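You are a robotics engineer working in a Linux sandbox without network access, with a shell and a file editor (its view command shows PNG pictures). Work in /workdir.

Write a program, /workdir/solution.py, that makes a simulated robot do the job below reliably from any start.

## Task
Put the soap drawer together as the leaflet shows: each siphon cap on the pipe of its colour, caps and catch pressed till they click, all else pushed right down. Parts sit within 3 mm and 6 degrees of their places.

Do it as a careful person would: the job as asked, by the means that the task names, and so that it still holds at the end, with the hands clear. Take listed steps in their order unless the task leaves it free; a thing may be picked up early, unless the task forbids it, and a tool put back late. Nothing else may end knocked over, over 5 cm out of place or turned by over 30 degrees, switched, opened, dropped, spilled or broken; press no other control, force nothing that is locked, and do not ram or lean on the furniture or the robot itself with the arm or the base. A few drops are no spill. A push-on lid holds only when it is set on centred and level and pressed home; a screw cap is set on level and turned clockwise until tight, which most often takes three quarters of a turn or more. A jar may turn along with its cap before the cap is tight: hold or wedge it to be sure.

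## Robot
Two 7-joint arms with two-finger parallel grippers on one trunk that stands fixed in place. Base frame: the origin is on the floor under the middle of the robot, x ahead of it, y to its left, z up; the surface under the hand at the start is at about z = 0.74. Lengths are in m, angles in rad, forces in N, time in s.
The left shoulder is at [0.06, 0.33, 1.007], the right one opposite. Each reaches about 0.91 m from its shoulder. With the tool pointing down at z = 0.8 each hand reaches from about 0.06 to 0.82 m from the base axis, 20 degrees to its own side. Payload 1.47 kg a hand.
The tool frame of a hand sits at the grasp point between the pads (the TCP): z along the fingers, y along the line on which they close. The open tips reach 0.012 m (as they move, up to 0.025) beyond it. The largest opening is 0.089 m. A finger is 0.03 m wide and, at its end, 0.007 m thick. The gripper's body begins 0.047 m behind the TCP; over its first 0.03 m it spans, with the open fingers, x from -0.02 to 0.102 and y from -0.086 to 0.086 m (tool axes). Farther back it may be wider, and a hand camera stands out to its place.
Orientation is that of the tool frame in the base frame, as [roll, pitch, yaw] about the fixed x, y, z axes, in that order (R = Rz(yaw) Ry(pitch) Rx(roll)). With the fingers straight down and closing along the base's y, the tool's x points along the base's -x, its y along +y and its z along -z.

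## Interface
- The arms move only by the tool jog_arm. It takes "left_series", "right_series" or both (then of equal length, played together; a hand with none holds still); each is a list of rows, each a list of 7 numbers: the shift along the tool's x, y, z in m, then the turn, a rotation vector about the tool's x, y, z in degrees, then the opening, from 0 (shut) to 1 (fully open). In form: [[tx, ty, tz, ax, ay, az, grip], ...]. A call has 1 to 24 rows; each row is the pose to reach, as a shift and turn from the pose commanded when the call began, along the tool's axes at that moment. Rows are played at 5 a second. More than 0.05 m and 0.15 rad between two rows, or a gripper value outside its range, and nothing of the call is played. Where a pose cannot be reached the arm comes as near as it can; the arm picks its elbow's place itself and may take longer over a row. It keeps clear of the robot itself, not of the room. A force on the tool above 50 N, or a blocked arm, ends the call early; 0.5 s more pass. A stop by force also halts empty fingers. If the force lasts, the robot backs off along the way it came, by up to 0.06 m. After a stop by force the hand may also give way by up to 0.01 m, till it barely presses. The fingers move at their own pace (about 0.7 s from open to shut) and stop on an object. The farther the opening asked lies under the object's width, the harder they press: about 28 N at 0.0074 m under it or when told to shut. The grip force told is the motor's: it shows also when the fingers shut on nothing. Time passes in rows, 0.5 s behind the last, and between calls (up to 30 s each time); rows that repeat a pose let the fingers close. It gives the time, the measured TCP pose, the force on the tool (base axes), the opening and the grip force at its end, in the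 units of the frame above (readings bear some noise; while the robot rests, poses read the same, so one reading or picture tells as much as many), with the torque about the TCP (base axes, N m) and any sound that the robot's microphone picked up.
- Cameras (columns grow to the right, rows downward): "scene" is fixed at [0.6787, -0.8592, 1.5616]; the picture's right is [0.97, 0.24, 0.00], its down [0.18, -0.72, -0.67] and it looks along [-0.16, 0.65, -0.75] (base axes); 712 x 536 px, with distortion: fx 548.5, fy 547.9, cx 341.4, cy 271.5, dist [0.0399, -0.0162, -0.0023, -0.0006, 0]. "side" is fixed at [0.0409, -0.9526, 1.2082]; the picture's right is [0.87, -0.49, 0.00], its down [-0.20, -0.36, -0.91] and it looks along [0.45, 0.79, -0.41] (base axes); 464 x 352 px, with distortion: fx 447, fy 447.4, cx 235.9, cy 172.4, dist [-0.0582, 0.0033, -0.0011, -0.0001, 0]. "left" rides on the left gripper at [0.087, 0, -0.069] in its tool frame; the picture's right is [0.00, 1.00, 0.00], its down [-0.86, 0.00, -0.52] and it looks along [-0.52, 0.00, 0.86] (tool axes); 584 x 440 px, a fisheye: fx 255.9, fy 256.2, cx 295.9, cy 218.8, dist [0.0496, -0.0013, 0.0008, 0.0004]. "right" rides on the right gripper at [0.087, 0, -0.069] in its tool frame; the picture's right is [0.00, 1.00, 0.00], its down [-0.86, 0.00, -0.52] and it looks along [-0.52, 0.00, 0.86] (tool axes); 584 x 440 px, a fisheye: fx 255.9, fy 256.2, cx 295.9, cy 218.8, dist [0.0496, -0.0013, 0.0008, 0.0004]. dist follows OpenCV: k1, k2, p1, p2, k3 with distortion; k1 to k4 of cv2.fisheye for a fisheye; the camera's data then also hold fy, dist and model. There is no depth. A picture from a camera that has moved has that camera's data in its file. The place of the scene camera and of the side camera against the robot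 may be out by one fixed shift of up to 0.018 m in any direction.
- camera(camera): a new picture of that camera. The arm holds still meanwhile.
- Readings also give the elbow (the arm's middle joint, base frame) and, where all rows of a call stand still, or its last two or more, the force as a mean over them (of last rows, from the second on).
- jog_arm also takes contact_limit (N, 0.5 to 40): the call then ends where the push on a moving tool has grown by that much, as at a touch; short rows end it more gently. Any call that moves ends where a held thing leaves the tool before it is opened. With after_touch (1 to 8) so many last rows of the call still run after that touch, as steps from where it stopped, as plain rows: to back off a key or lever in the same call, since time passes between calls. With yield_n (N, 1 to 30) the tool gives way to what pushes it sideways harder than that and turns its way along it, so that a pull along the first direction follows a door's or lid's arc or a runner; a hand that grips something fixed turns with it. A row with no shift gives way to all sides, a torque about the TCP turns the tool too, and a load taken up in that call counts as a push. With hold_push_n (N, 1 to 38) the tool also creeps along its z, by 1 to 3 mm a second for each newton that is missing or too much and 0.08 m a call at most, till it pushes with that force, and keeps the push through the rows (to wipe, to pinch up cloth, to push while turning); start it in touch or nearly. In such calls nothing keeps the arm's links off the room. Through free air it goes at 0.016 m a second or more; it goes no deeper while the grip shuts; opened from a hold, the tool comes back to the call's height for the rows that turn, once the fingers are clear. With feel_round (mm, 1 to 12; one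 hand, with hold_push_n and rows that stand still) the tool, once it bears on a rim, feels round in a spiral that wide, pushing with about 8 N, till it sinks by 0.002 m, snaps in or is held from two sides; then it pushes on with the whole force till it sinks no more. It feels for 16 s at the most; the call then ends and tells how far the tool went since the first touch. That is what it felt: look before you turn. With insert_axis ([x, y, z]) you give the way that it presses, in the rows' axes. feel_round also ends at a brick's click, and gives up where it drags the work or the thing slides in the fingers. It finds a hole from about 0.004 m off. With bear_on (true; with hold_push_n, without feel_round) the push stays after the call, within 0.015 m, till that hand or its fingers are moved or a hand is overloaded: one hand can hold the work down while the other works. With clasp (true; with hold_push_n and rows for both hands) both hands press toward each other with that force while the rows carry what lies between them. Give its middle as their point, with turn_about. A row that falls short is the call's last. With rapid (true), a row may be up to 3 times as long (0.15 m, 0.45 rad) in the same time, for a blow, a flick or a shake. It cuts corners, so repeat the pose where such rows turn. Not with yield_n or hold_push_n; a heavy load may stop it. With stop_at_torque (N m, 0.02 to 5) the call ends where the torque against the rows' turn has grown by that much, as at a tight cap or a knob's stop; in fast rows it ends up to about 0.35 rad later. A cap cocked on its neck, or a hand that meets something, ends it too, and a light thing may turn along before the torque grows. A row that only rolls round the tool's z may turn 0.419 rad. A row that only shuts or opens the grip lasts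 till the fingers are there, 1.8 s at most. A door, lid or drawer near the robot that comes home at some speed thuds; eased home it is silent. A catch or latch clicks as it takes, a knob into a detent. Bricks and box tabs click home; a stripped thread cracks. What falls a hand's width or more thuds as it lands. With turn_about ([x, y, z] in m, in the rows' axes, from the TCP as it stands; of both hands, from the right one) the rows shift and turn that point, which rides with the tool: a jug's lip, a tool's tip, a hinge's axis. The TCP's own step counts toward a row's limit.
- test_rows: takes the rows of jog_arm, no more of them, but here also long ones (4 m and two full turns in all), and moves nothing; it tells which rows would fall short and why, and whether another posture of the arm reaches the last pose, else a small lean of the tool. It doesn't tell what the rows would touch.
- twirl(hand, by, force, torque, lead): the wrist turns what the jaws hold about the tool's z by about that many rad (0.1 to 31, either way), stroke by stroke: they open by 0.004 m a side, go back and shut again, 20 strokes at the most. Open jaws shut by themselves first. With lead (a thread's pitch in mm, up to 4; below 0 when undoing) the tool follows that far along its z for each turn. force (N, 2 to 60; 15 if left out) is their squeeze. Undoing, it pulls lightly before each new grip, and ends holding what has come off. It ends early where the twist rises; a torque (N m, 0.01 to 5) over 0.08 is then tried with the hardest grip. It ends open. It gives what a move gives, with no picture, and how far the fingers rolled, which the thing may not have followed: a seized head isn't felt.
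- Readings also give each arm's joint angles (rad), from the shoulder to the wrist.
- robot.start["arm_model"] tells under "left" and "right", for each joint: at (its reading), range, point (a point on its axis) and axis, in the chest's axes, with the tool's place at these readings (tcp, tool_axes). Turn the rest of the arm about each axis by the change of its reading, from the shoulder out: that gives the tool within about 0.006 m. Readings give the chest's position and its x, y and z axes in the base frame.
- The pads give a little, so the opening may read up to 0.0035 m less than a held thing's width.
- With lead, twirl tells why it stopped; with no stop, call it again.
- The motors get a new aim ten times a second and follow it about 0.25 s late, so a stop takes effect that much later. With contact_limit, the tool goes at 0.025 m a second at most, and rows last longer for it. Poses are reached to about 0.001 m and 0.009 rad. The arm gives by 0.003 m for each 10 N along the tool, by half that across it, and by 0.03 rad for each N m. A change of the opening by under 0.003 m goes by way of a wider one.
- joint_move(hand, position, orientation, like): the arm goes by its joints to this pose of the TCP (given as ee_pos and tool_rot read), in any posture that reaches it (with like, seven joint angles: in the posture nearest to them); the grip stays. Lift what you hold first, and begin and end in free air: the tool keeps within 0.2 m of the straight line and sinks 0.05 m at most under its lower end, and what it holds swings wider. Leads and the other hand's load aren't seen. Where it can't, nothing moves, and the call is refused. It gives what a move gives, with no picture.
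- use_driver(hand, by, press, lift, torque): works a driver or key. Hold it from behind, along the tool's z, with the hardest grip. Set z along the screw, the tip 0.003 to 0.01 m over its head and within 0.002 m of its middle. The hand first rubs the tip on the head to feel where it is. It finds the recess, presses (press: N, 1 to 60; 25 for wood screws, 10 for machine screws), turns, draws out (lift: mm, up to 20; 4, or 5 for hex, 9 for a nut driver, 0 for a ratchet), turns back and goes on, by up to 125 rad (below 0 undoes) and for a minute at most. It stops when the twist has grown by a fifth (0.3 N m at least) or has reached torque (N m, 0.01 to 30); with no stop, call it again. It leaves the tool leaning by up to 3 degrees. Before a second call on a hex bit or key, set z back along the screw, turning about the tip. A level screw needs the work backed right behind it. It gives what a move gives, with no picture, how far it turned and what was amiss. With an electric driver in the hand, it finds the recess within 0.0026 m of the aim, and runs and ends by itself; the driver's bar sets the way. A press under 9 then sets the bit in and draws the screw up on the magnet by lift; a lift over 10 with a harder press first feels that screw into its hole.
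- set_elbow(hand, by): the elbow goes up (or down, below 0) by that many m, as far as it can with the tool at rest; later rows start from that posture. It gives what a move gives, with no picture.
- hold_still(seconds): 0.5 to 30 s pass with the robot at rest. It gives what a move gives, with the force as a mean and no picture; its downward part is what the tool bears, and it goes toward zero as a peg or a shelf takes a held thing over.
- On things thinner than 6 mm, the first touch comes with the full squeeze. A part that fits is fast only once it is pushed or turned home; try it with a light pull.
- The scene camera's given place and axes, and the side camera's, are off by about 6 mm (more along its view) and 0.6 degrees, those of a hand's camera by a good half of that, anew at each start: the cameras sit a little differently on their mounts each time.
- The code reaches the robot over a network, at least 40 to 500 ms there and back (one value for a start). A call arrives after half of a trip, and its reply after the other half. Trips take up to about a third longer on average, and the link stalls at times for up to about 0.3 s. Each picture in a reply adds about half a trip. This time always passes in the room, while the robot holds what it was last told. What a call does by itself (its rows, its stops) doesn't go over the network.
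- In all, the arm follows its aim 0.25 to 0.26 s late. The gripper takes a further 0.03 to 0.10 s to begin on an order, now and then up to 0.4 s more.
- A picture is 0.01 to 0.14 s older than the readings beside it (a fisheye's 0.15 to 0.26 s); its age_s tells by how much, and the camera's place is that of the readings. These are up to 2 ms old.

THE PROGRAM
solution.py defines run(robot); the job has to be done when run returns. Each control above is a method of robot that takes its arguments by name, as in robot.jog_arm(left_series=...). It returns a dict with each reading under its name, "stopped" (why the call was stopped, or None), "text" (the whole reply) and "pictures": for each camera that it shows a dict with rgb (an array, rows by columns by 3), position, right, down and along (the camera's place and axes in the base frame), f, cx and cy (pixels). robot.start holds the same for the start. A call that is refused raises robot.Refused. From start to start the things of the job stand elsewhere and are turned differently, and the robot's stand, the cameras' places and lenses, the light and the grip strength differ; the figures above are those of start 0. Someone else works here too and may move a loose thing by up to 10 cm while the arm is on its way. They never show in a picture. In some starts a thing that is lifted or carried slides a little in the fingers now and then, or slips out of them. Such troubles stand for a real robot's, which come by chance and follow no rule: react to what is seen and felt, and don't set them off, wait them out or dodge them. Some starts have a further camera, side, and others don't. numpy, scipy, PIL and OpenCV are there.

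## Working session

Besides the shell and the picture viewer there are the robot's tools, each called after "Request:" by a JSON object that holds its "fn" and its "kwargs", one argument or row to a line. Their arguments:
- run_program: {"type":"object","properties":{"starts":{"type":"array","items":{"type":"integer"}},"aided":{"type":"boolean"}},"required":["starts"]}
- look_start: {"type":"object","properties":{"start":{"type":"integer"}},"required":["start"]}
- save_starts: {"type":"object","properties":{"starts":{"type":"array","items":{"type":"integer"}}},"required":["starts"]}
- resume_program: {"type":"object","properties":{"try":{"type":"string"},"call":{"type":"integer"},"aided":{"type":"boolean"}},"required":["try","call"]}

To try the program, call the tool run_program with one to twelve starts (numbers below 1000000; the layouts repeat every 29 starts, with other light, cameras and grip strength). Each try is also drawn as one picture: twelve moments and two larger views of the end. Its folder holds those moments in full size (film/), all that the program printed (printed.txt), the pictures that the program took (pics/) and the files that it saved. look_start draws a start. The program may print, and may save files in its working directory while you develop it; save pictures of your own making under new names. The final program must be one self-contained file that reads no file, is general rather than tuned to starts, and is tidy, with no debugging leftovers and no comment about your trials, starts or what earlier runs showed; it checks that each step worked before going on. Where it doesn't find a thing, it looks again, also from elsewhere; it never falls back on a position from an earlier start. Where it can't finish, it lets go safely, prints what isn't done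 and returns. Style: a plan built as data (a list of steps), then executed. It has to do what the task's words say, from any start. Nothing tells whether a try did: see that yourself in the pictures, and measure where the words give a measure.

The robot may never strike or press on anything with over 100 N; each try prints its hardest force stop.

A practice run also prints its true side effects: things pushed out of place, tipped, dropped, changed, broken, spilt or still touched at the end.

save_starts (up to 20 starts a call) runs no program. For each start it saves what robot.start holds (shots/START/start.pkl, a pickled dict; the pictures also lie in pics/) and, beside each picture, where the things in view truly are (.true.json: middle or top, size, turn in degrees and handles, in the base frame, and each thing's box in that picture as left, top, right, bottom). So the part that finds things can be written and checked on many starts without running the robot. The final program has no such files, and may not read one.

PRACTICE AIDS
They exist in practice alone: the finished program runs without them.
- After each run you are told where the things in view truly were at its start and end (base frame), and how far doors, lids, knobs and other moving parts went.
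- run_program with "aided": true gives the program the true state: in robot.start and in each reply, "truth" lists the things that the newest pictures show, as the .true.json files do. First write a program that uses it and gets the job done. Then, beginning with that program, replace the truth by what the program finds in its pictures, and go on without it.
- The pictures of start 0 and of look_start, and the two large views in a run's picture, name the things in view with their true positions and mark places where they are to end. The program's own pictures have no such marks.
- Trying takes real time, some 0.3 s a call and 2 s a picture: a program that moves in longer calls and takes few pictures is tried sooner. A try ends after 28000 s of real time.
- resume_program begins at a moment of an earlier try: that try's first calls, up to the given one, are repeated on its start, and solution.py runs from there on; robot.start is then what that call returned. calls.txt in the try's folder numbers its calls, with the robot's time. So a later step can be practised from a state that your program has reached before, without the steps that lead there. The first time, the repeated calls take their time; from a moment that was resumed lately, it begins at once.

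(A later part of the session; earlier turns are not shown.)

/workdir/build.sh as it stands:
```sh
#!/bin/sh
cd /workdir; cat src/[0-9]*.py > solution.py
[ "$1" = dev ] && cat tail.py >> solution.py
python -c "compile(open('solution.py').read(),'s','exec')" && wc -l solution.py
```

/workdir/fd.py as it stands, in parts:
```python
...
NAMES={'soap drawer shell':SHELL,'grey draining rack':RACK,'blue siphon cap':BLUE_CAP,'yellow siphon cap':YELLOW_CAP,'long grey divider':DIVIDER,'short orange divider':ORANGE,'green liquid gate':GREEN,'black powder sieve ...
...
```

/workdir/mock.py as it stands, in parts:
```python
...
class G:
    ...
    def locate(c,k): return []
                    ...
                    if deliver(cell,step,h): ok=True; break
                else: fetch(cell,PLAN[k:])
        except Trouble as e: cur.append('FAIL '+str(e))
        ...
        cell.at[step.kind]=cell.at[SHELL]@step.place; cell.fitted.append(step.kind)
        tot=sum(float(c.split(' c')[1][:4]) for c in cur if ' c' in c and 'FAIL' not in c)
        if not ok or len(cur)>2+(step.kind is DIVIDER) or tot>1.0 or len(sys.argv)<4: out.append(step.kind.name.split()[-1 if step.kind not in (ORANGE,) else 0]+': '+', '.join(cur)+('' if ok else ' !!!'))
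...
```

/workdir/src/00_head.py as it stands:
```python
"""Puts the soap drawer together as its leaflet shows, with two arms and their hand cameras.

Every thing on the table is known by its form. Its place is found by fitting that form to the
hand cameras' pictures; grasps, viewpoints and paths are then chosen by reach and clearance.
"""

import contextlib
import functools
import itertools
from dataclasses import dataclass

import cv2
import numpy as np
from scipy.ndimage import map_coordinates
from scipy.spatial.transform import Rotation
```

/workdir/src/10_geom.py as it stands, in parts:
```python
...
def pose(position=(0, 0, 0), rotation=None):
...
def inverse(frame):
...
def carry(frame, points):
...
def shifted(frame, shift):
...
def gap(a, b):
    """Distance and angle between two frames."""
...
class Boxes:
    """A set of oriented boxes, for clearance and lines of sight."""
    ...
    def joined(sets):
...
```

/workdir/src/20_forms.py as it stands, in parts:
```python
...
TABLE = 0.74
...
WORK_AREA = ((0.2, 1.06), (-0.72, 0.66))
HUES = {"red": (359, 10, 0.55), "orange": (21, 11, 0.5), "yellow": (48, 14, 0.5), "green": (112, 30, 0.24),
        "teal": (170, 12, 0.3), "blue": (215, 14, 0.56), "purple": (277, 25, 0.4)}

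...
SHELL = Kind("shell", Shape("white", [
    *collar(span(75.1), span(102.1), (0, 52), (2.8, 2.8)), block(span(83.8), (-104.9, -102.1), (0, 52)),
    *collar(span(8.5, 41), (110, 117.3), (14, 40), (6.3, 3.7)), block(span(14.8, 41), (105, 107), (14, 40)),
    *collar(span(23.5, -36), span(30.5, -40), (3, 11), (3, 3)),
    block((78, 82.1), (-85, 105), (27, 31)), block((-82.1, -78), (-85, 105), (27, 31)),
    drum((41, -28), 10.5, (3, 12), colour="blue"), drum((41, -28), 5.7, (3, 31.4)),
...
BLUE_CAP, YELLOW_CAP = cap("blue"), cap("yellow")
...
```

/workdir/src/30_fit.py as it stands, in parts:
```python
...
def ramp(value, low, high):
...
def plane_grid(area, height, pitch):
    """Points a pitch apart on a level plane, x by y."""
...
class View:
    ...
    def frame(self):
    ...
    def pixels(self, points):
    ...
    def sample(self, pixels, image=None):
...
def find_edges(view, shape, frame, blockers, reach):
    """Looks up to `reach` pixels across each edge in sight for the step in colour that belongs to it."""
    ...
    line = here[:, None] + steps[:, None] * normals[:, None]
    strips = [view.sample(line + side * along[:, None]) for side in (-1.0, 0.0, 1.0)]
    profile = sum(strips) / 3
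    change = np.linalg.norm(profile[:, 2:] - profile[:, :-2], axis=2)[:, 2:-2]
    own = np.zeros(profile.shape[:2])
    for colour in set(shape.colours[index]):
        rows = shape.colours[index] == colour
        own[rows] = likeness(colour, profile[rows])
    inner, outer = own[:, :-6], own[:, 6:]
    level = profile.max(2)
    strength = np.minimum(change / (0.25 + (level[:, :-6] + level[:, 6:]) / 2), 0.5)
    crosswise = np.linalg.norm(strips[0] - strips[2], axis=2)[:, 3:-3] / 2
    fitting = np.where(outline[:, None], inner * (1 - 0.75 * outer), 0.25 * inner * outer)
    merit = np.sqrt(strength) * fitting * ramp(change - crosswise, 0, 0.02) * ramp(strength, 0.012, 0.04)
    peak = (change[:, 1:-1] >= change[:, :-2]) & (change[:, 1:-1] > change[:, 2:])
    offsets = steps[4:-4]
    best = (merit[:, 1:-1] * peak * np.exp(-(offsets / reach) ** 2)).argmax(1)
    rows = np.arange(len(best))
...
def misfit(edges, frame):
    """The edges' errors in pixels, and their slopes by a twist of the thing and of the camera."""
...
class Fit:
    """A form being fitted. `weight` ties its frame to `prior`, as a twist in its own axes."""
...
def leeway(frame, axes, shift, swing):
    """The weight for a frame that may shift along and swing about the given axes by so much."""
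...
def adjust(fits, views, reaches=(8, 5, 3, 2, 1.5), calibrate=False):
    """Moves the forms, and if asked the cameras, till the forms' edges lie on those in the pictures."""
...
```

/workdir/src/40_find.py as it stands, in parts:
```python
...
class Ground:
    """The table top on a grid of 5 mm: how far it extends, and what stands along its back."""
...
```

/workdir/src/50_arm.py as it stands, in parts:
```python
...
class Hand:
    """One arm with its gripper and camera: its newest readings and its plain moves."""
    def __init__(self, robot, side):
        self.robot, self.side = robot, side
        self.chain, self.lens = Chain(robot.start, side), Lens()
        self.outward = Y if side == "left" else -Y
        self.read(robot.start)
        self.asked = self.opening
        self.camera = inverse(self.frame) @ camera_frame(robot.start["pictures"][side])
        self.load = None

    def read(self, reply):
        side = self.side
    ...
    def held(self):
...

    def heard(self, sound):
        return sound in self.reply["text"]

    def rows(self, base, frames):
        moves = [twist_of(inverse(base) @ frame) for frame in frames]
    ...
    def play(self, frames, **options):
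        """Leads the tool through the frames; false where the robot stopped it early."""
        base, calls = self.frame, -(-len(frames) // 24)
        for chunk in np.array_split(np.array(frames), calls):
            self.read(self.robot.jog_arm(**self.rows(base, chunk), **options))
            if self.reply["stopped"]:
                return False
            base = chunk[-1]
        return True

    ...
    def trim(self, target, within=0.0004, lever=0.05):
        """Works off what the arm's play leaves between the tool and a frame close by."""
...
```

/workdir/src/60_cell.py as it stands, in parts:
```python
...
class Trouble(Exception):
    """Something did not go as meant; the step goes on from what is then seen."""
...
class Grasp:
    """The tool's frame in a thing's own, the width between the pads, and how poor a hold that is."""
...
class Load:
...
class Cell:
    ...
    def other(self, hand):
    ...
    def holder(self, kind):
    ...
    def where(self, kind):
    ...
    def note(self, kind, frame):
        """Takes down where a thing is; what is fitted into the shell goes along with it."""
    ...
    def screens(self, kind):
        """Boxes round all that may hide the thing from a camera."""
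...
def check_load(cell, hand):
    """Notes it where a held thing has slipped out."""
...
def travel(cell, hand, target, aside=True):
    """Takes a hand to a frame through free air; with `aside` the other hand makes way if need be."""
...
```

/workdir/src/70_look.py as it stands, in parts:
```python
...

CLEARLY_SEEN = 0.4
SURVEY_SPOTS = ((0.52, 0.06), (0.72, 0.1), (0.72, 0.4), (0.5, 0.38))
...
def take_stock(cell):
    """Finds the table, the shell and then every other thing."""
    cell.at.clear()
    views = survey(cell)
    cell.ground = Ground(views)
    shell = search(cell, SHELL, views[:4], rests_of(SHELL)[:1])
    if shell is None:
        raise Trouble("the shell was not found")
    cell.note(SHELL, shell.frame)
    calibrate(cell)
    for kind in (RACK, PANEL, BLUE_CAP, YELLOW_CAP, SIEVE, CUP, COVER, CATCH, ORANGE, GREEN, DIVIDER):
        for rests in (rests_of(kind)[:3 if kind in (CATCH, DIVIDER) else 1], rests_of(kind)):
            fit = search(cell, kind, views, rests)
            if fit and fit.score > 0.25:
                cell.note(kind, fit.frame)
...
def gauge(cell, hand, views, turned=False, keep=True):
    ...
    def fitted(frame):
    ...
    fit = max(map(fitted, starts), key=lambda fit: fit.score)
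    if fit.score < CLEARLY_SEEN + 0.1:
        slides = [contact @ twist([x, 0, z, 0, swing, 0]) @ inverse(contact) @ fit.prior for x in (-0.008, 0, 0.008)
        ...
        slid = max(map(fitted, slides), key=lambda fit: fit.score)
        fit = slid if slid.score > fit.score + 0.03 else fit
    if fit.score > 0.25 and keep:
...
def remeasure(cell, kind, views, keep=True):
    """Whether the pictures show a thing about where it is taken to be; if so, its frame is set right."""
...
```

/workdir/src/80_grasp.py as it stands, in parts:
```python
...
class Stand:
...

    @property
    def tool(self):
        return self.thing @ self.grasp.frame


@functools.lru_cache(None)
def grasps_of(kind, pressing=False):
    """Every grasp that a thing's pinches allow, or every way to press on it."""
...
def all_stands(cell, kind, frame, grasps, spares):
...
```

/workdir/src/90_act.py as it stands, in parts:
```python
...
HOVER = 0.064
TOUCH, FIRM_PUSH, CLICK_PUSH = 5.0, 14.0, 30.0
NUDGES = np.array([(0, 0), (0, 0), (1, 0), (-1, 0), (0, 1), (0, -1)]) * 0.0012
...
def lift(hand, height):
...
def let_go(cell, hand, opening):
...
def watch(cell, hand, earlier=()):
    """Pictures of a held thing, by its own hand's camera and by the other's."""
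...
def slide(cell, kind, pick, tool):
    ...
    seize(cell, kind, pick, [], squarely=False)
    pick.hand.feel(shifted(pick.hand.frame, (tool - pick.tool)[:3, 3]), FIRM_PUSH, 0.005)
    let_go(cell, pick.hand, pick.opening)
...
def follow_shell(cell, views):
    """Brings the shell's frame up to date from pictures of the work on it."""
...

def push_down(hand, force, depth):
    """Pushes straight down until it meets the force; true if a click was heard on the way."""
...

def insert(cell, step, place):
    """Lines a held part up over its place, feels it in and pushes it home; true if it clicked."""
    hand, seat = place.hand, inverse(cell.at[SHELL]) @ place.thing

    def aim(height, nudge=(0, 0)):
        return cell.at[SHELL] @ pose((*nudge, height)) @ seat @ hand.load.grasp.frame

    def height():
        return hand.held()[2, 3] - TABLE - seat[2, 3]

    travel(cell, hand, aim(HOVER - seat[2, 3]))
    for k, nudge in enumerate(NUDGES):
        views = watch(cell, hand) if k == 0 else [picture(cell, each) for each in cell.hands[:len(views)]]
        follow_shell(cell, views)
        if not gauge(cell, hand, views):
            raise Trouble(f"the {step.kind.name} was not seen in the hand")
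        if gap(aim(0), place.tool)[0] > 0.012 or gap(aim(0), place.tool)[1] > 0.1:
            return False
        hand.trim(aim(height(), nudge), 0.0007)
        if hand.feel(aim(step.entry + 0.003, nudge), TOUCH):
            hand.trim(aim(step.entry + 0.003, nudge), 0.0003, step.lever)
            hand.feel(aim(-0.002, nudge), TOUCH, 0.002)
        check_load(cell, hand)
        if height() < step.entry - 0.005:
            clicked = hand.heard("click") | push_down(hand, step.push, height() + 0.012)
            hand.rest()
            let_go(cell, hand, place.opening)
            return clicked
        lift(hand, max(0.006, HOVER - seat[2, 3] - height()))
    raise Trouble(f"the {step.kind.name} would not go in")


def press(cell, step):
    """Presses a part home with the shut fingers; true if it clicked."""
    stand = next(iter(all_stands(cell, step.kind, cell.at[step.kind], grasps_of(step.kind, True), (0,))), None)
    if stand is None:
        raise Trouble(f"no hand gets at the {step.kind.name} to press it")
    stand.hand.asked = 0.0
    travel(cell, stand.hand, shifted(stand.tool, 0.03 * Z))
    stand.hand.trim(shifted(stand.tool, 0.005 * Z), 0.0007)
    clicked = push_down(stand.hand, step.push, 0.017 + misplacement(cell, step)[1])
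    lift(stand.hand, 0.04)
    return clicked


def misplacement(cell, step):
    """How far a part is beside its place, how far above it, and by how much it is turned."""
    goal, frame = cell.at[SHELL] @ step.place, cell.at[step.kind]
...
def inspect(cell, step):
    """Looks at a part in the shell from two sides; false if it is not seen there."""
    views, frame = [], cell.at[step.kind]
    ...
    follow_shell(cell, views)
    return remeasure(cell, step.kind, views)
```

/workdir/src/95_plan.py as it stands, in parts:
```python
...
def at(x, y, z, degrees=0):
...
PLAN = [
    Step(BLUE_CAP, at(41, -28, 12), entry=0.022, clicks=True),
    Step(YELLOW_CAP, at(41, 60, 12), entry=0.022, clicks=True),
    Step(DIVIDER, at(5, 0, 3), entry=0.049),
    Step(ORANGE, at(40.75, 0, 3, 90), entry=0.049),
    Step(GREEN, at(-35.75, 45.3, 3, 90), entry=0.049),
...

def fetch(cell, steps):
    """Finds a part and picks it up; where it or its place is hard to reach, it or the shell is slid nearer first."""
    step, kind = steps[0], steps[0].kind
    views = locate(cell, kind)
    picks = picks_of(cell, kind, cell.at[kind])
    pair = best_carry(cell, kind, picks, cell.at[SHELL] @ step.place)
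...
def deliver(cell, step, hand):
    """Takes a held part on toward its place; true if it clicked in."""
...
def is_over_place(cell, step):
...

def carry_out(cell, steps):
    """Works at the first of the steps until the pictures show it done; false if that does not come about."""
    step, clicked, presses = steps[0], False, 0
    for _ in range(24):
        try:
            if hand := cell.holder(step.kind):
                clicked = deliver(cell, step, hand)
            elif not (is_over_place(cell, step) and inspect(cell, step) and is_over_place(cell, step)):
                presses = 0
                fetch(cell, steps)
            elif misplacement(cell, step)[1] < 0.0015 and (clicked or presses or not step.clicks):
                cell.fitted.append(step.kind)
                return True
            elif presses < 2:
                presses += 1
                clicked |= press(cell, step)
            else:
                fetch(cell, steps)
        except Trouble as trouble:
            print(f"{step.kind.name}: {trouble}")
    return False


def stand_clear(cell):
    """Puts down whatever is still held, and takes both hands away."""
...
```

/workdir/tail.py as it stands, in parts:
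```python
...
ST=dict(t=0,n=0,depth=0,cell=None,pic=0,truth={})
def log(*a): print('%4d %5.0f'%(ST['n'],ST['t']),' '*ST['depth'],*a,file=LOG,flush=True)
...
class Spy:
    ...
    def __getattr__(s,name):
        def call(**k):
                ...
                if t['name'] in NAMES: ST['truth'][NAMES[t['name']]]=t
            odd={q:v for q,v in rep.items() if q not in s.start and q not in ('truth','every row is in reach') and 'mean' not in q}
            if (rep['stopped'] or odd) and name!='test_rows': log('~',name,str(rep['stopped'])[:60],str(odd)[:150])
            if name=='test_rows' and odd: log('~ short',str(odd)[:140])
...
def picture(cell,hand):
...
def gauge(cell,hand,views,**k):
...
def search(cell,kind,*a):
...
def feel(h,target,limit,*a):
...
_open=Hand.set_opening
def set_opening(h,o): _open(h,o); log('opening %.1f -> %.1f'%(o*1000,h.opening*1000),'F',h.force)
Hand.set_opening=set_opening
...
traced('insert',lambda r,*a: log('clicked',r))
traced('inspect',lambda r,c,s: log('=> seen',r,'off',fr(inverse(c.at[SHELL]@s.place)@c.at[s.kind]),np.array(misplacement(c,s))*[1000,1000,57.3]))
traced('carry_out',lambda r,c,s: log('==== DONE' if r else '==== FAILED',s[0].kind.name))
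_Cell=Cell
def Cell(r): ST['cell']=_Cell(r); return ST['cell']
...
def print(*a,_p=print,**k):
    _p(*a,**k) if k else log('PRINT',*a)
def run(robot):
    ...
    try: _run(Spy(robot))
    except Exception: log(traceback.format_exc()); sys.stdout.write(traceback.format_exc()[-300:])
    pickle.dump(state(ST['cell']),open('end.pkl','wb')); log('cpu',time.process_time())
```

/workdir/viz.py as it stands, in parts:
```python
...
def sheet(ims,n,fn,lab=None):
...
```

```bash
cd /workdir && cat > L <<'E'
#!/bin/sh
# L runfolder [from] [count]
grep -v -E "~ (jog_arm|camera) None \{.(left|right|taken)[^,]*(,[^,]*)?\}$|PRINT" runs/$1/log.txt | tail -n +${2:-1} | head -${3:-60} | cut -c1-170
E
chmod +x L; ./L 009_start109 14 75; for s in 87 95 103 109; do grep TROUBLE runs/009_start$s/log.txt | cut -c12- | sed 's/^ *//' | sort | uniq -c | sort -rn | head -8; tail -n1 runs/009_start$s/log.txt; done; ls -la --time-style=full-iso runs/009_start109/{start.pkl,end.pkl} runs/009_start103/{start.pkl,end.pkl}
```

```text
  77   133    refit shell r19,l20 0.48  d [-0.6  0.  -0.2] 0.2deg err [-0.  0. -0.]
  77   133    gauge r19,l20 False [0.21, 0.1, 0.1, 0.1] 0.23 [0. 0. 0.] r[0. 0. 0.]
  77   133    TROUBLE the blue cap was not seen in the hand
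  77   133   insert blue cap [r w24 o31 t0 c0.00]
  89   149    refit shell r21,l22 0.45  d [ 0.8 -0.4 -0.3] 0.2deg err [ 1. -0. -0.]
  89   149    gauge r21,l22 False [0.16, 0.18, 0.18, 0.2] 0.22 [0. 0. 0.] r[0. 0. 0.]
  89   149    TROUBLE the blue cap was not seen in the hand
  89   149   insert blue cap [r w24 o31 t0 c0.00]
  97   160    refit shell r23,l24 0.54  d [-0.9  1.1  0.1] 0.0deg err [-0.  1. -0.]
  97   160    gauge r23,l24 False [0.17, 0.16, 0.12, 0.13] 0.2 [0. 0. 0.] r[0. 0. 0.]
  97   160    TROUBLE the blue cap was not seen in the hand
  97   160   insert blue cap [r w24 o31 t0 c0.00]
 106   171    refit shell r25,l26 0.59  d [ 0.6 -0.1  0.3] 0.0deg err [0. 1. 0.]
 106   171    gauge r25,l26 False [0.19, 0.16, 0.15, 0.14] 0.23 [0. 0. 0.] r[0. 0. 0.]
 106   171    TROUBLE the blue cap was not seen in the hand
 106   171   insert blue cap [r w24 o31 t0 c0.00]
 118   188    refit shell r27,l28 0.46  d [ 0.  -1.  -0.4] 0.2deg err [ 0. -0. -0.]
 118   188    gauge r27,l28 False [0.15, 0.13, 0.15, 0.17] 0.21 [0. 0. 0.] r[0. 0. 0.]
 118   188    TROUBLE the blue cap was not seen in the hand
 118   188   insert blue cap [r w24 o31 t0 c0.00]
 126   199    refit shell r29,l30 0.55  d [-0.4  0.6  0.4] 0.1deg err [-0.  0.  0.]
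 126   199    gauge r29,l30 False [0.17, 0.17, 0.16, 0.17] 0.2 [0. 0. 0.] r[0. 0. 0.]
 126   199    TROUBLE the blue cap was not seen in the hand
 126   199   insert blue cap [r w24 o31 t0 c0.00]
 135   210    refit shell r31,l32 0.52  d [-0.   0.2 -0.1] 0.1deg err [-0.  1. -0.]
 135   210    gauge r31,l32 False [0.19, 0.14, 0.16, 0.13] 0.22 [0. 0. 0.] r[0. 0. 0.]
 135   210    TROUBLE the blue cap was not seen in the hand
 135   210   insert blue cap [r w24 o31 t0 c0.00]
 145   222    refit shell r33,l34 0.58  d [-0.3  0.  -0.2] 0.1deg err [-0.  1. -0.]
 145   222    gauge r33,l34 False [0.21, 0.17, 0.15, 0.14] 0.21 [0. 0. 0.] r[0. 0. 0.]
 145   222    TROUBLE the blue cap was not seen in the hand
 145   222   insert blue cap [r w24 o31 t0 c0.00]
 156   239    refit shell r35,l36 0.55  d [ 0.2 -0.2  0.3] 0.0deg err [-0.  0. -0.]
 156   239    gauge r35,l36 True [0.25, 0.1, 0.09, 0.08] 0.25 [1.  0.4 0.5] r[ 0.1 -1.7  0. ]
 159   244    feel 5.0 True left [ 0.1 -1.   0.9] F [ 0.9  0.1 -0.1] z37.9
 166   252    ~ jog_arm stopped in row 14 (right hand): the force on the tool change {"right joints allow a turn about the tool's z of": [3.316, -4.014], 'stopped in row 
 166   252    feel 5.0 False left [ 0.4 -0.1  2.7] F [0.9 0.1 1.5] z12.7
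 167   254    ~ jog_arm None {"right joints allow a turn about the tool's z of": [3.316, -4.014], 'heard': 'snap'}
 167   254    feel 30.0 True left [ 1.2  0.2 11.4] F [-4.9 -3.9 20.1] z11.4
 168   256    feel 30.0 True left [3.2 1.1 8.8] F [-5.8 -3.6 29.6] z8.8
 170   259    opening 31.0 -> 31.3 F [-0.2 -0.6 -0.4]
 172   262   clicked False
 172   262   locate blue cap
 177   267    refit blue cap r37 0.28  d [-2.5  0.7  0. ] 3.2deg err [-1.  0. -3.]
 177   267    search blue cap ('0.09', '[ 550.4 -155.9  774.6] r[ 143.3 -108.9    0. ]') [0.568, -0.159, 0.768]
 180   271    refit blue cap r37,r38 0.18  d [-1.5  0.9  2.1] 3.6deg err [ 1.  0. -1.]
 180   271    search blue cap ('0.08', '[ 569.2 -223.1  774.8] r[-77.3 162.5  -0.1]') [0.568, -0.159, 0.768]
 183   275    refit blue cap r38,r39 0.38  d [-2.  -0.3  1.6] 8.5deg err [ 0. -1. -2.]
 183   275   seize blue cap [r w24 o40 t1 c0.00]
 187   285    refit blue cap r40 0.34  d [ 0.2  0.9 -0.7] 6.0deg err [ 0.  0. -3.]
 187   285    refit blue cap r40,r38,r39 0.33  d [ 0.4 -0.1 -0.1] 13.9deg err [ 0. -1. -2.]
 189   288    feel 5.0 True left [ 0.7 -1.5 -1.6] F [0.  0.6 0.5]
 191   290    opening 0.0 -> 23.5 F [0.3 0.5 0.5]
 192   292   insert blue cap [r w24 o31 t0 c0.00]
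 199   302    refit shell r41,l42 0.02  d [-2.3  1.5  0. ] 0.0deg err [ -8.  85. -53.]
 199   302    locate shell
 204   315     refit shell l43 0.05  d [  4.9 -12.2  -0. ] 9.8deg err [ -1.  71. -52.]
 204   315     search shell ('0.09', '[ 566.8 -234.8  740. ] r[  -0.    0. -176.]') [0.534, -0.206, 0.818]
 207   317     refit shell l43,l44 0.03  d [-3.8 -3.6  0. ] 0.1deg err [-12.  80. -50.]
 207   317     search shell ('0.07', '[ 566.8 -232.6  740. ] r[   0.    -0.  -176.1]') [0.535, -0.206, 0.816]
 208   317     ~ short {'left hand would fall short': 'row 10, 11, 12 (row 10: joint 7 at its end (1 is at the shoulder); short by 0.012 m and 0.087 rad; another p
 209   317     ~ short {'left hand would fall short': 'row 13, 14, 15, 16, 17 (row 13: joint 7 at its end (1 is at the shoulder); short by 0.008 m and 0.07 rad; an
 209   317     unwind left
 215   329     refit shell l44,l45 0.02  d [-6.9 -3.9 -0. ] 2.3deg err [-15.  80. -49.]
 215   329     search shell ('0.07', '[ 567.  -236.5  740. ] r[  -0.     0.  -179.1]') [0.535, -0.206, 0.815]
 218   333     refit shell l45,l46 0.03  d [  5.8 -16.3   0. ] 13.1deg err [ -1.  67. -49.]
 218   333     survey
 232   349     search shell ('0.09', '[528.  197.8 748.1] r[ 0.4 -0.8 86.2]') [0.352, -0.413, 0.958]
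 237   362     refit shell l50,l51 0.01  d [24.  -7.8 -0. ] 15.3deg err [ 197.  282. -191.]
 237   362     search shell ('0.01', '[456.4 -57.3 740. ] r[   0.   -0. -177.]') [0.352, -0.413, 0.957]
 240   370     refit shell l51,l52 0.00  d [ 0.  0. -0.] 0.0deg err [ 175.  291. -190.]
 240   370     search shell ('0.01', '[487.7  18.7 740. ] r[ -0.   -0.  176.1]') [0.352, -0.414, 0.956]
 240   370     TROUBLE the shell was not found
 240   370    TROUBLE the shell was not found
 240   370   insert blue cap [r w24 o31 t0 c0.00]
     42 TROUBLE the shell was not found
1156  2152  cpu 470.806500971
     42 TROUBLE the shell was not found
      1 TROUBLE the blue cap was not seen in the hand
1157  1880  cpu 461.97613299
     38 TROUBLE the shell was not found
      4 TROUBLE the blue cap is no longer where it was seen
      1 TROUBLE the blue cap was not seen in the hand
1143  2245  cpu 416.29153498
     26 TROUBLE the shell was not found
      8 TROUBLE the blue cap was not seen in the hand
 833  1330  cpu 277.814389669
-rw-r--r-- 1 agent agent  200628 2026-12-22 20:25:48.716825837 +0000 runs/009_start103/end.pkl
-rw-r--r-- 1 agent agent 3183693 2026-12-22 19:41:53.465634601 +0000 runs/009_start103/start.pkl
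-rw-r--r-- 1 agent agent  200802 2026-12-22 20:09:34.250250867 +0000 runs/009_start109/end.pkl
-rw-r--r-- 1 agent agent 3183699 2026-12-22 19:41:53.313634608 +0000 runs/009_start109/start.pkl
```

```bash
cd /workdir && cat > rp.py <<'E'
exec(open('/workdir/fd.py').read())
import sys
BY={k.name:k for k in NAMES.values()}
def load(run,n):
    """cell as it was at picture n, and the view"""
    d=glob.glob(f'/workdir/runs/{run}')[0]
    class R: start=pickle.load(open(d+'/start.pkl','rb'))
    p,side,st,truth=pickle.load(open(d+'/p%03d.pkl'%n,'rb'))
    c=Cell(R); c.at={BY[k]:F for k,F in st['at'].items()}; c.fitted=[BY[k] for k in st['fitted']]; c.truth={NAMES[t['name']]:t for t in truth or [] if t['name'] in NAMES}
    for h in c.hands:
        s=st['hands'][h.side]; h.frame,h.opening,h.joints,h.camera=s['frame'],s['opening'],s['joints'],s['camera']; h.asked=h.opening
        h.lens.twist,h.lens.weight,h.lens.cast=s['lens']
        if s['load']: h.load=Load(BY[s['load'][0]],Grasp(s['load'][1],s['load'][2]))
    if st['ground']:
        g=Ground.__new__(Ground); g.grid=plane_grid(WORK_AREA,TABLE,0.005); g.inland=st['ground'][0]; g.back_row=Boxes(**st['ground'][1]); c.ground=g
    h=c.hands[side=='right']; R.camera=lambda camera:{'pictures':{camera:p}}
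    v=picture(c,h); v.tag=side[0]+str(n); v.raw=p; return c,v
def crop(v,kind,F,size=(380,330),pad=25,blockers=None,reach=2):
    """overlay: green = edge found near the model, red = not"""
    pts=v.pixels(carry(F,kind.shape.corners)); lo=np.maximum(pts.min(0)-pad,0).astype(int); hi=np.minimum(pts.max(0)+pad,v.rgb.shape[1::-1]).astype(int)
    if (hi-lo).min()<4: return np.zeros((10,10,3),np.uint8)
    sc=min(size[0]/(hi-lo)[0],size[1]/(hi-lo)[1]); M=np.array([[sc,0,-lo[0]*sc],[0,sc,-lo[1]*sc]],float)
    im=cv2.warpAffine((v.rgb*255).astype(np.uint8),M,tuple(((hi-lo)*sc).astype(int).tolist()),flags=cv2.INTER_CUBIC)
    e=find_edges(v,kind.shape,F,blockers or Boxes.joined([]),reach)
    if e:
        good=ramp(e.trust,0.07,0.3)*np.exp(-(misfit(e,F)[0]/0.9)**2)
        for u,g,o in zip((v.pixels(carry(F,e.points))-lo)*sc,good,e.outline): cv2.circle(im,(int(u[0]*16),int(u[1]*16)),20 if o else 12,(0,255,0) if g>0.4 else (255,0,0),-1,cv2.LINE_AA,4)
    return im
def strip(run,ns,kind,fn='v/a.png',n=4,**k):
    ims=[]
    for i in ns:
        c,v=load(run,i); ims.append(crop(v,kind,c.where(kind),blockers=c.screens(kind),**k))
    sheet(ims,n,fn,list(ns))
E
python - <<'E'
exec(open('/workdir/rp.py').read())
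strip('009_start109',(17,18,19,20,22,24,37,38),BLUE_CAP)
E
```

```text
(no output)
```

View /workdir/v/a.png

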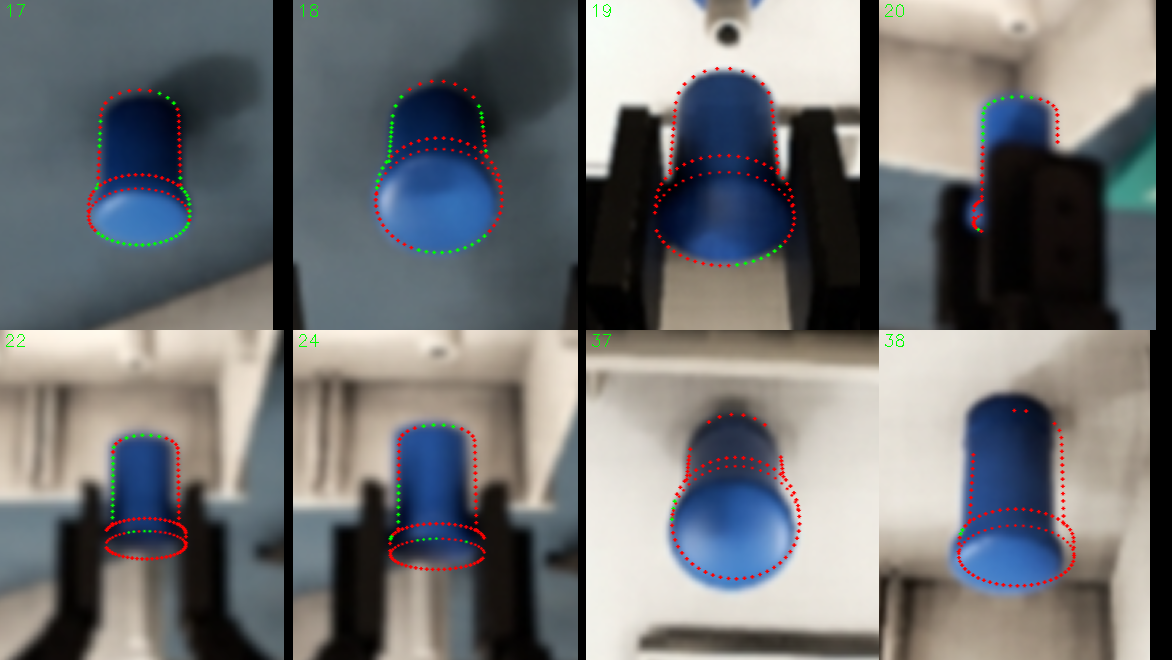

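```bash
cd /workdir && python - <<'E'
def sub(f,a,b,n=1):
    s=open(f).read(); assert a in s,(f,a); open(f,'w').write(s.replace(a,b,n))
f='src/30_fit.py'
sub(f,'''    inner, outer = own[:, :-6], own[:, 6:]
''','''    inner = maximum_filter1d(own, 4, origin=1)[:, :-6]
    outer = minimum_filter1d(own, 4, origin=-2)[:, 6:]
''')
sub('src/00_head.py','import map_coordinates','import map_coordinates, maximum_filter1d, minimum_filter1d')
E
python - <<'E'
from scipy.ndimage import maximum_filter1d
import numpy as np
a=np.zeros(9);a[4]=1
print(maximum_filter1d(a,4,origin=1),maximum_filter1d(a,4,origin=-2))
exec(open('/workdir/rp.py').read())
for run in ('009_start109','009_start103','009_start95','009_start87'):
    out=[]
    for n in range(17,30):
        c,v=load(run,n); F=c.where(BLUE_CAP)
        e=find_edges(v,BLUE_CAP.shape,F,c.screens(BLUE_CAP),2)
        if e is None: continue
        px=v.sample((v.pixels(carry(F,e.points))-2.5*e.normals)[None])[0]; hsv=cv2.cvtColor(px[None],cv2.COLOR_RGB2HSV)[0]
        fit=Fit(BLUE_CAP.shape,F,leeway(F,np.eye(3),[.003]*3,[.03]*3),c.screens(BLUE_CAP)); adjust([fit],[v])
        out.append('%s %.2f h%.0f s%.2f v%.2f'%(v.tag,fit.score,*np.median(hsv,0)))
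    t=cv2.cvtColor(v.rgb,cv2.COLOR_RGB2HSV)[v.tint('table')>0.9]
    print(run,' | '.join(out),'\n  table',np.percentile(t,[5,50,95],axis=0).T.round(2).tolist())
E
```

```text
[0. 0. 0. 0. 1. 1. 1. 1. 0.] [0. 1. 1. 1. 1. 0. 0. 0. 0.]
009_start109 r17 0.61 h217 s0.76 v0.41 | r18 0.50 h217 s0.70 v0.40 | r19 0.36 h221 s0.75 v0.23 | l20 0.54 h222 s0.52 v0.40 | r21 0.08 h230 s0.35 v0.16 | l22 0.35 h221 s0.61 v0.31 | r23 0.24 h222 s0.44 v0.32 | l24 0.36 h222 s0.68 v0.32 | r25 0.21 h222 s0.45 v0.28 | l26 0.39 h222 s0.70 v0.33 | r27 0.10 h229 s0.44 v0.15 | l28 0.35 h221 s0.63 v0.24 | r29 0.20 h222 s0.45 v0.28 
  table [[196.11, 201.7, 206.72], [0.09, 0.16, 0.24], [0.2, 0.42, 0.53]]
009_start103 r17 0.51 h217 s0.69 v0.57 | l18 0.30 h217 s0.72 v0.63 | l19 0.27 h222 s0.52 v0.30 | r20 0.53 h223 s0.38 v0.16 | l21 0.33 h229 s0.63 v0.17 | r22 0.50 h223 s0.66 v0.19 | r23 0.37 h217 s0.51 v0.49 | r24 0.65 h217 s0.68 v0.59 | l25 0.31 h218 s0.51 v0.51 | r26 0.35 h219 s0.60 v0.39 | r27 0.49 h216 s0.72 v0.61 | r28 0.65 h218 s0.67 v0.48 | l29 0.33 h219 s0.50 v0.41 
  table [[190.58, 197.67, 205.14], [0.14, 0.21, 0.3], [0.11, 0.37, 0.49]]
009_start95 r17 0.40 h214 s0.68 v0.41 | l18 0.61 h216 s0.71 v0.49 | l19 0.13 h219 s0.51 v0.31 | r20 0.33 h219 s0.45 v0.11 | l21 0.54 h218 s0.70 v0.50 | r22 0.61 h216 s0.79 v0.28 | r23 0.53 h216 s0.62 v0.34 | r24 0.51 h218 s0.59 v0.59 | r25 0.54 h217 s0.51 v0.54 | r26 0.67 h217 s0.72 v0.56 | r27 0.62 h218 s0.69 v0.46 | r29 0.39 h217 s0.49 v0.62 
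  table [[190.57, 200.46, 204.72], [0.12, 0.23, 0.29], [0.15, 0.35, 0.52]]
009_start87 r17 0.47 h216 s0.66 v0.42 | l18 0.46 h216 s0.76 v0.64 | l19 0.22 h222 s0.75 v0.22 | r20 0.61 h218 s0.71 v0.47 | r21 0.67 h218 s0.71 v0.57 | r22 0.30 h217 s0.59 v0.43 | r23 0.63 h216 s0.54 v0.55 | r24 0.58 h217 s0.60 v0.46 | r25 0.27 h219 s0.43 v0.40 | r26 0.54 h219 s0.55 v0.71 | r27 0.41 h217 s0.54 v0.47 | l28 0.61 h215 s0.68 v0.59 | r29 0.14 h219 s0.41 v0.24 
  table [[182.95, 197.84, 202.62], [0.13, 0.19, 0.26], [0.24, 0.41, 0.56]]
```

```bash
cd /workdir && sed -i 's/"blue": (215, 14, 0.56)/"blue": (221, 13, 0.42)/' src/20_forms.py && sed -n 164,169p runs/009_start109/calls.txt | cut -c1-200; cat > solution.py <<'E'
import numpy as np
def run(robot):
    def show(tag,r): print(tag,r['time'],np.round(np.array(r['right_ee_pos'])*1000,1),r['right_force'],r.get('heard'),r['stopped'],[k for k in r if k not in robot.start and 'joints' not in k])
    show('start',robot.start)
    for f in (6,10,14,18,22):
        r=robot.jog_arm(right_series=[[0,0,0,0,0,0,0]]*6,hold_push_n=f,insert_axis=[0,0,1]); show(f,r)
        if f in (6,22):
            r=robot.jog_arm(right_series=[[0,0,0,0,0,0,0]]*2); show('rest',r)
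    r=robot.jog_arm(right_series=[[0,0,0,0,0,0,0.35]]*2); show('open',r)
E
```

```text
164 247.9 s jog_arm
165 248.8 s jog_arm
166 252.5 s jog_arm
167 254.5 s jog_arm
168 256.4 s jog_arm
169 257.2 s jog_arm
```

Request:
{"fn": "resume_program", "kwargs": {
  "try": "009_start109",
  "call": 166
}}

```text
start 109: the program ran to its end; ended at 265 s after 8 calls; force stops 0; side effects: none; picture: runs/010_start109/film.png
truly, at the start (base frame, m): soap drawer shell middle [0.527, -0.123, 0.766], turned -2.0 degrees; long grey divider middle [0.525, 0.117, 0.772], turned -94.0 degrees; short orange divider middle [0.446, 0.212, 0.772], turned -94.0 degrees; green liquid gate middle [0.526, 0.207, 0.77], turned -94.0 degrees; purple gel cup middle [0.692, -0.08, 0.758], turned 103.0 degrees; black powder sieve middle [0.663, -0.408, 0.76], turned 62.0 degrees; teal softener cover middle [0.711, -0.283, 0.754], turned -172.0 degrees; white front panel middle [0.502, -0.502, 0.774], turned 41.0 degrees; blue siphon cap middle [0.502, -0.394, 0.756], turned 176.0 degrees; yellow siphon cap middle [0.649, -0.174, 0.756], turned 102.0 degrees; red release catch middle [0.678, 0.041, 0.754], turned -55.0 degrees; grey draining rack middle [0.529, 0.172, 0.752], turned -94.0 degrees
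truly, at the end (base frame, m): soap drawer shell middle [0.528, -0.122, 0.766], turned -2.0 degrees; long grey divider middle [0.525, 0.117, 0.772], turned -94.0 degrees; short orange divider middle [0.446, 0.212, 0.772], turned -94.0 degrees; green liquid gate middle [0.526, 0.207, 0.77], turned -94.0 degrees; purple gel cup middle [0.692, -0.08, 0.758], turned 103.0 degrees; black powder sieve middle [0.663, -0.408, 0.76], turned 62.0 degrees; teal softener cover middle [0.711, -0.283, 0.754], turned -172.0 degrees; white front panel middle [0.502, -0.502, 0.774], turned 41.0 degrees; blue siphon cap middle [0.567, -0.16, 0.768], turned 84.0 degrees; yellow siphon cap middle [0.649, -0.174, 0.756], turned 102.0 degrees; red release catch middle [0.678, 0.041, 0.754], turned -55.0 degrees; grey draining rack middle [0.529, 0.172, 0.752], turned -94.0 degrees; soap drawer leaflet middle [0.896, -0.135, 0.873], turned -84.0 degrees
start 252.5 [ 565.8 -160.4  795.3] [-0.2, 1.0, 0.7] None stopped in row 14 (right hand): the force on the tool changed by as much as was asked; the commanded pose now lies on the row's line, as far along as the tool got []
6 254.3 [ 565.9 -159.9  795.1] [0.1, -0.4, 4.2] None None ['left_mean force', 'right_mean force']
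rest 255.3 [ 565.9 -159.9  795.1] [1.0, -0.3, 5.2] None None ['left_mean force', 'right_mean force']
10 257.2 [ 566.1 -160.1  794. ] [-1.0, -2.0, 9.2] snap None ['left_mean force', 'right_mean force', 'heard']
14 259.0 [ 566.7 -160.   794.1] [-4.3, -2.0, 14.4] None None ['left_mean force', 'right_mean force']
18 260.8 [ 566.9 -159.9  794. ] [-5.0, -2.4, 17.8] None None ['left_mean force', 'right_mean force']
22 262.6 [ 567.6 -159.7  793.9] [-5.4, -2.5, 20.3] None None ['left_mean force', 'right_mean force']
rest 263.6 [ 567.7 -159.7  793.9] [-4.8, -1.7, 20.7] None None ['left_mean force', 'right_mean force']
open 265.3 [ 568.4 -160.   793.5] [0.4, 1.1, 0.1] None None ['left_mean force', 'right_mean force']
```

```bash
cd /workdir && cat > ed.py <<'E'
def sub(f,a,b,n=1):
    f='/workdir/'+(f if '.' in f else __import__('glob').glob('/workdir/src/'+f+'*')[0][9:]); s=open(f).read(); assert a in s,(f,a); open(f,'w').write(s.replace(a,b,n))
def redo(f,name,new):
    """replace a top-level def/class"""
    import re
    f=__import__('glob').glob('/workdir/src/'+f+'*')[0]; s=open(f).read()
    m=re.search(r'^(@[^\n]*\n)*(def|class) '+name+r'\b.*?(?=\n\n\n|\n\Z)',s,re.S|re.M); assert m,name
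    s=s[:m.start()]+new.strip('\n')+s[m.end():]; open(f,'w').write(s.replace('\n\n\n\n\n\n','\n\n\n'))
E
python - <<'E'
from ed import *
sub('50','''        self.load = None

    def read''','''        self.load, self.clicked = None, False

    def read''')
sub('50','''    def heard(self, sound):
        return sound in self.reply["text"]

''','')
sub('50','''            if self.reply["stopped"]:
''','''            self.clicked |= any(sound in str(self.reply.get("heard")) for sound in ("snap", "click"))
            if self.reply["stopped"]:
''')
sub('50','''    def set_opening(''','''    def push(self, force, rows=6):
        """Bears straight down with that force."""
        self.play([self.frame] * rows, hold_push_n=force, insert_axis=(-self.frame[2, :3]).tolist())

    def set_opening(''')
sub('70','CLEARLY_SEEN = 0.4','SEEN, CLEARLY_SEEN = 0.22, 0.36')
s=open('src/70_look.py').read().replace('fit.score > 0.25','fit.score > SEEN').replace('fit.score + 0.03','fit.score + 0.06').replace('if fit.score < CLEARLY_SEEN + 0.1:','if fit.score < CLEARLY_SEEN + 0.15:'); open('src/70_look.py','w').write(s)
sub('90','TOUCH, FIRM_PUSH, CLICK_PUSH = 5.0, 14.0, 30.0','TOUCH, DRAG, PUSHES = 5.0, 14.0, (10.0, 15.0, 21.0, 28.0)')
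sub('90','FIRM_PUSH, 0.005','DRAG, 0.005')
redo('90','push_down','''
def push_home(hand, step, height):
    """Pushes harder and harder until the part clicks, or is down by the given measure of its height."""
    for force in PUSHES if step.clicks else PUSHES[:2]:
        hand.push(force)
        if hand.clicked if step.clicks else height() < 0.001:
            break
    hand.push(1.0, 5)
''')
redo('90','insert','''
def insert(cell, step, place):
    """Lines a held part up over its place, feels it in and pushes it home; true if it clicked."""
    hand, seat = place.hand, inverse(cell.at[SHELL]) @ place.thing

    def aim(height, nudge=(0, 0)):
        return cell.at[SHELL] @ pose((*nudge, height)) @ seat @ hand.load.grasp.frame

    def height():
        return hand.held()[2, 3] - TABLE - seat[2, 3]

    travel(cell, hand, aim(HOVER - seat[2, 3]))
    views, hand.clicked = watch(cell, hand), False
    for nudge in NUDGES:
        follow_shell(cell, views)
        gauge(cell, hand, views)
        if gap(aim(0), place.tool)[0] > 0.012 or gap(aim(0), place.tool)[1] > 0.1:
            return False
        hand.trim(aim(height(), nudge), 0.001)
        if hand.feel(aim(step.entry + 0.003, nudge), TOUCH):
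            hand.trim(aim(step.entry + 0.003, nudge), 0.0003, step.lever)
            hand.feel(aim(-0.002, nudge), TOUCH, 0.002)
        check_load(cell, hand)
        if height() < step.entry - 0.005:
            push_home(hand, step, height)
            reached = cell.at[SHELL] @ pose(max(0.0, height()) * Z) @ seat
            let_go(cell, hand, place.opening)
            cell.note(step.kind, reached)
            return hand.clicked
        lift(hand, max(0.006, HOVER - seat[2, 3] - height()))
        views = [picture(cell, each) for each in (hand, cell.other(hand))[:len(views)]]
    raise Trouble(f"the {step.kind.name} would not go in")
''')
redo('90','press','''
def press(cell, step):
    """Presses a part home with the shut fingers; true if it clicked."""
    stand = next(iter(all_stands(cell, step.kind, cell.at[step.kind], grasps_of(step.kind, True), (0,))), None)
    if stand is None:
        raise Trouble(f"no hand gets at the {step.kind.name} to press it")
    hand, home = stand.hand, stand.tool[2, 3] - misplacement(cell, step)[1]
    hand.asked, hand.clicked = 0.0, False
    travel(cell, hand, shifted(stand.tool, 0.03 * Z))
    hand.trim(shifted(stand.tool, 0.006 * Z), 0.0007)
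    if not hand.feel(shifted(stand.tool, Z * (home - 0.005 - stand.tool[2, 3])), TOUCH, 0.002):
        push_home(hand, step, lambda: hand.frame[2, 3] - home)
    lift(hand, 0.04)
    return hand.clicked
''')
sub('90','''    """Looks at a part in the shell from two sides; false if it is not seen there."""''','''    """Looks at a part in the shell from two sides; gives the views if they show it there."""''')
sub('90','    return remeasure(cell, step.kind, views)','    return remeasure(cell, step.kind, views) and views')
sub('95','''    @property
    def push(self):
        return CLICK_PUSH if self.clicks else FIRM_PUSH

''','')
sub('95','def fetch(cell, steps):\n    """Finds a part and picks it up;','def fetch(cell, steps, views):\n    """Picks a part up;')
sub('95','    views = locate(cell, kind)\n','')
redo('95','carry_out','''
def carry_out(cell, steps):
    """Works at the first of the steps until the pictures show it done; false if that does not come about."""
    step, clicked, presses = steps[0], False, 0
    for _ in range(24):
        try:
            if hand := cell.holder(step.kind):
                clicked, presses = deliver(cell, step, hand), 0
                continue
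            views = is_over_place(cell, step) and inspect(cell, step) or locate(cell, step.kind)
            placed = clicked or is_over_place(cell, step)
            down = placed and misplacement(cell, step)[1] < 0.0018
            if clicked or down and (presses or not step.clicks):
                cell.fitted.append(step.kind)
                return True
            if placed and presses < 2:
                presses += 1
                clicked = press(cell, step)
            else:
                fetch(cell, steps, views)
        except Trouble as trouble:
            print(f"{step.kind.name}: {trouble}")
    return False
''')
sub('mock.py','fetch(cell,PLAN[k:])','fetch(cell,PLAN[k:],[])')
sub('mock.py',"if ' c' in c and 'FAIL' not in c)","if ' c' in c and 'FAIL' not in c and 'SLIDE' not in c)")
sub('tail.py',"and 'mean' not in q}","and 'mean' not in q and 'joints allow' not in q and q!='taken' and 'stopped in' not in q}")
sub('tail.py',"if (rep['stopped'] or odd) and name!='test_rows': log('~',name,str(rep['stopped'])[:60],str(odd)[:150])","if (rep['stopped'] and 'as much as was asked' not in rep['stopped'] or odd) and name!='test_rows': log('~',name,str(rep['stopped'])[:120],str(odd)[:120])")
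sub('tail.py',"""    _p(*a,**k) if k else log('PRINT',*a)""","""    if k: return _p(*a,**k)
    log('PRINT',*a); ST['bad']=ST.get('bad',0)+1
    if ST['bad']>=MAXBAD or 'shell was not' in a[0]: raise RuntimeError('abort')
MAXBAD=4
_push=Hand.push
def push(h,f,*a):
    _push(h,f,*a); log('push',f,'F',h.force,'tool',np.round(h.frame[:3,3]*1000,1),*(['z%.1f'%((h.held()[2,3]-TABLE)*1000)] if h.load else []))
Hand.push=push""")
sub('tail.py',"log('=> seen',r,","log('=> seen',bool(r),")
sub('tail.py',"except Exception: log(traceback.format_exc()); sys.stdout.write(traceback.format_exc()[-300:])","except RuntimeError: log('ABORT')\n    except Exception: log(traceback.format_exc()); sys.stdout.write(traceback.format_exc()[-300:])")
E
cat > L <<'E'
#!/bin/sh
grep -v -E "PRINT" /workdir/runs/$1/log.txt | tail -n +${2:-1} | head -${3:-60} | cut -c1-170
E
./build.sh dev
```

```text
1938 solution.py
```

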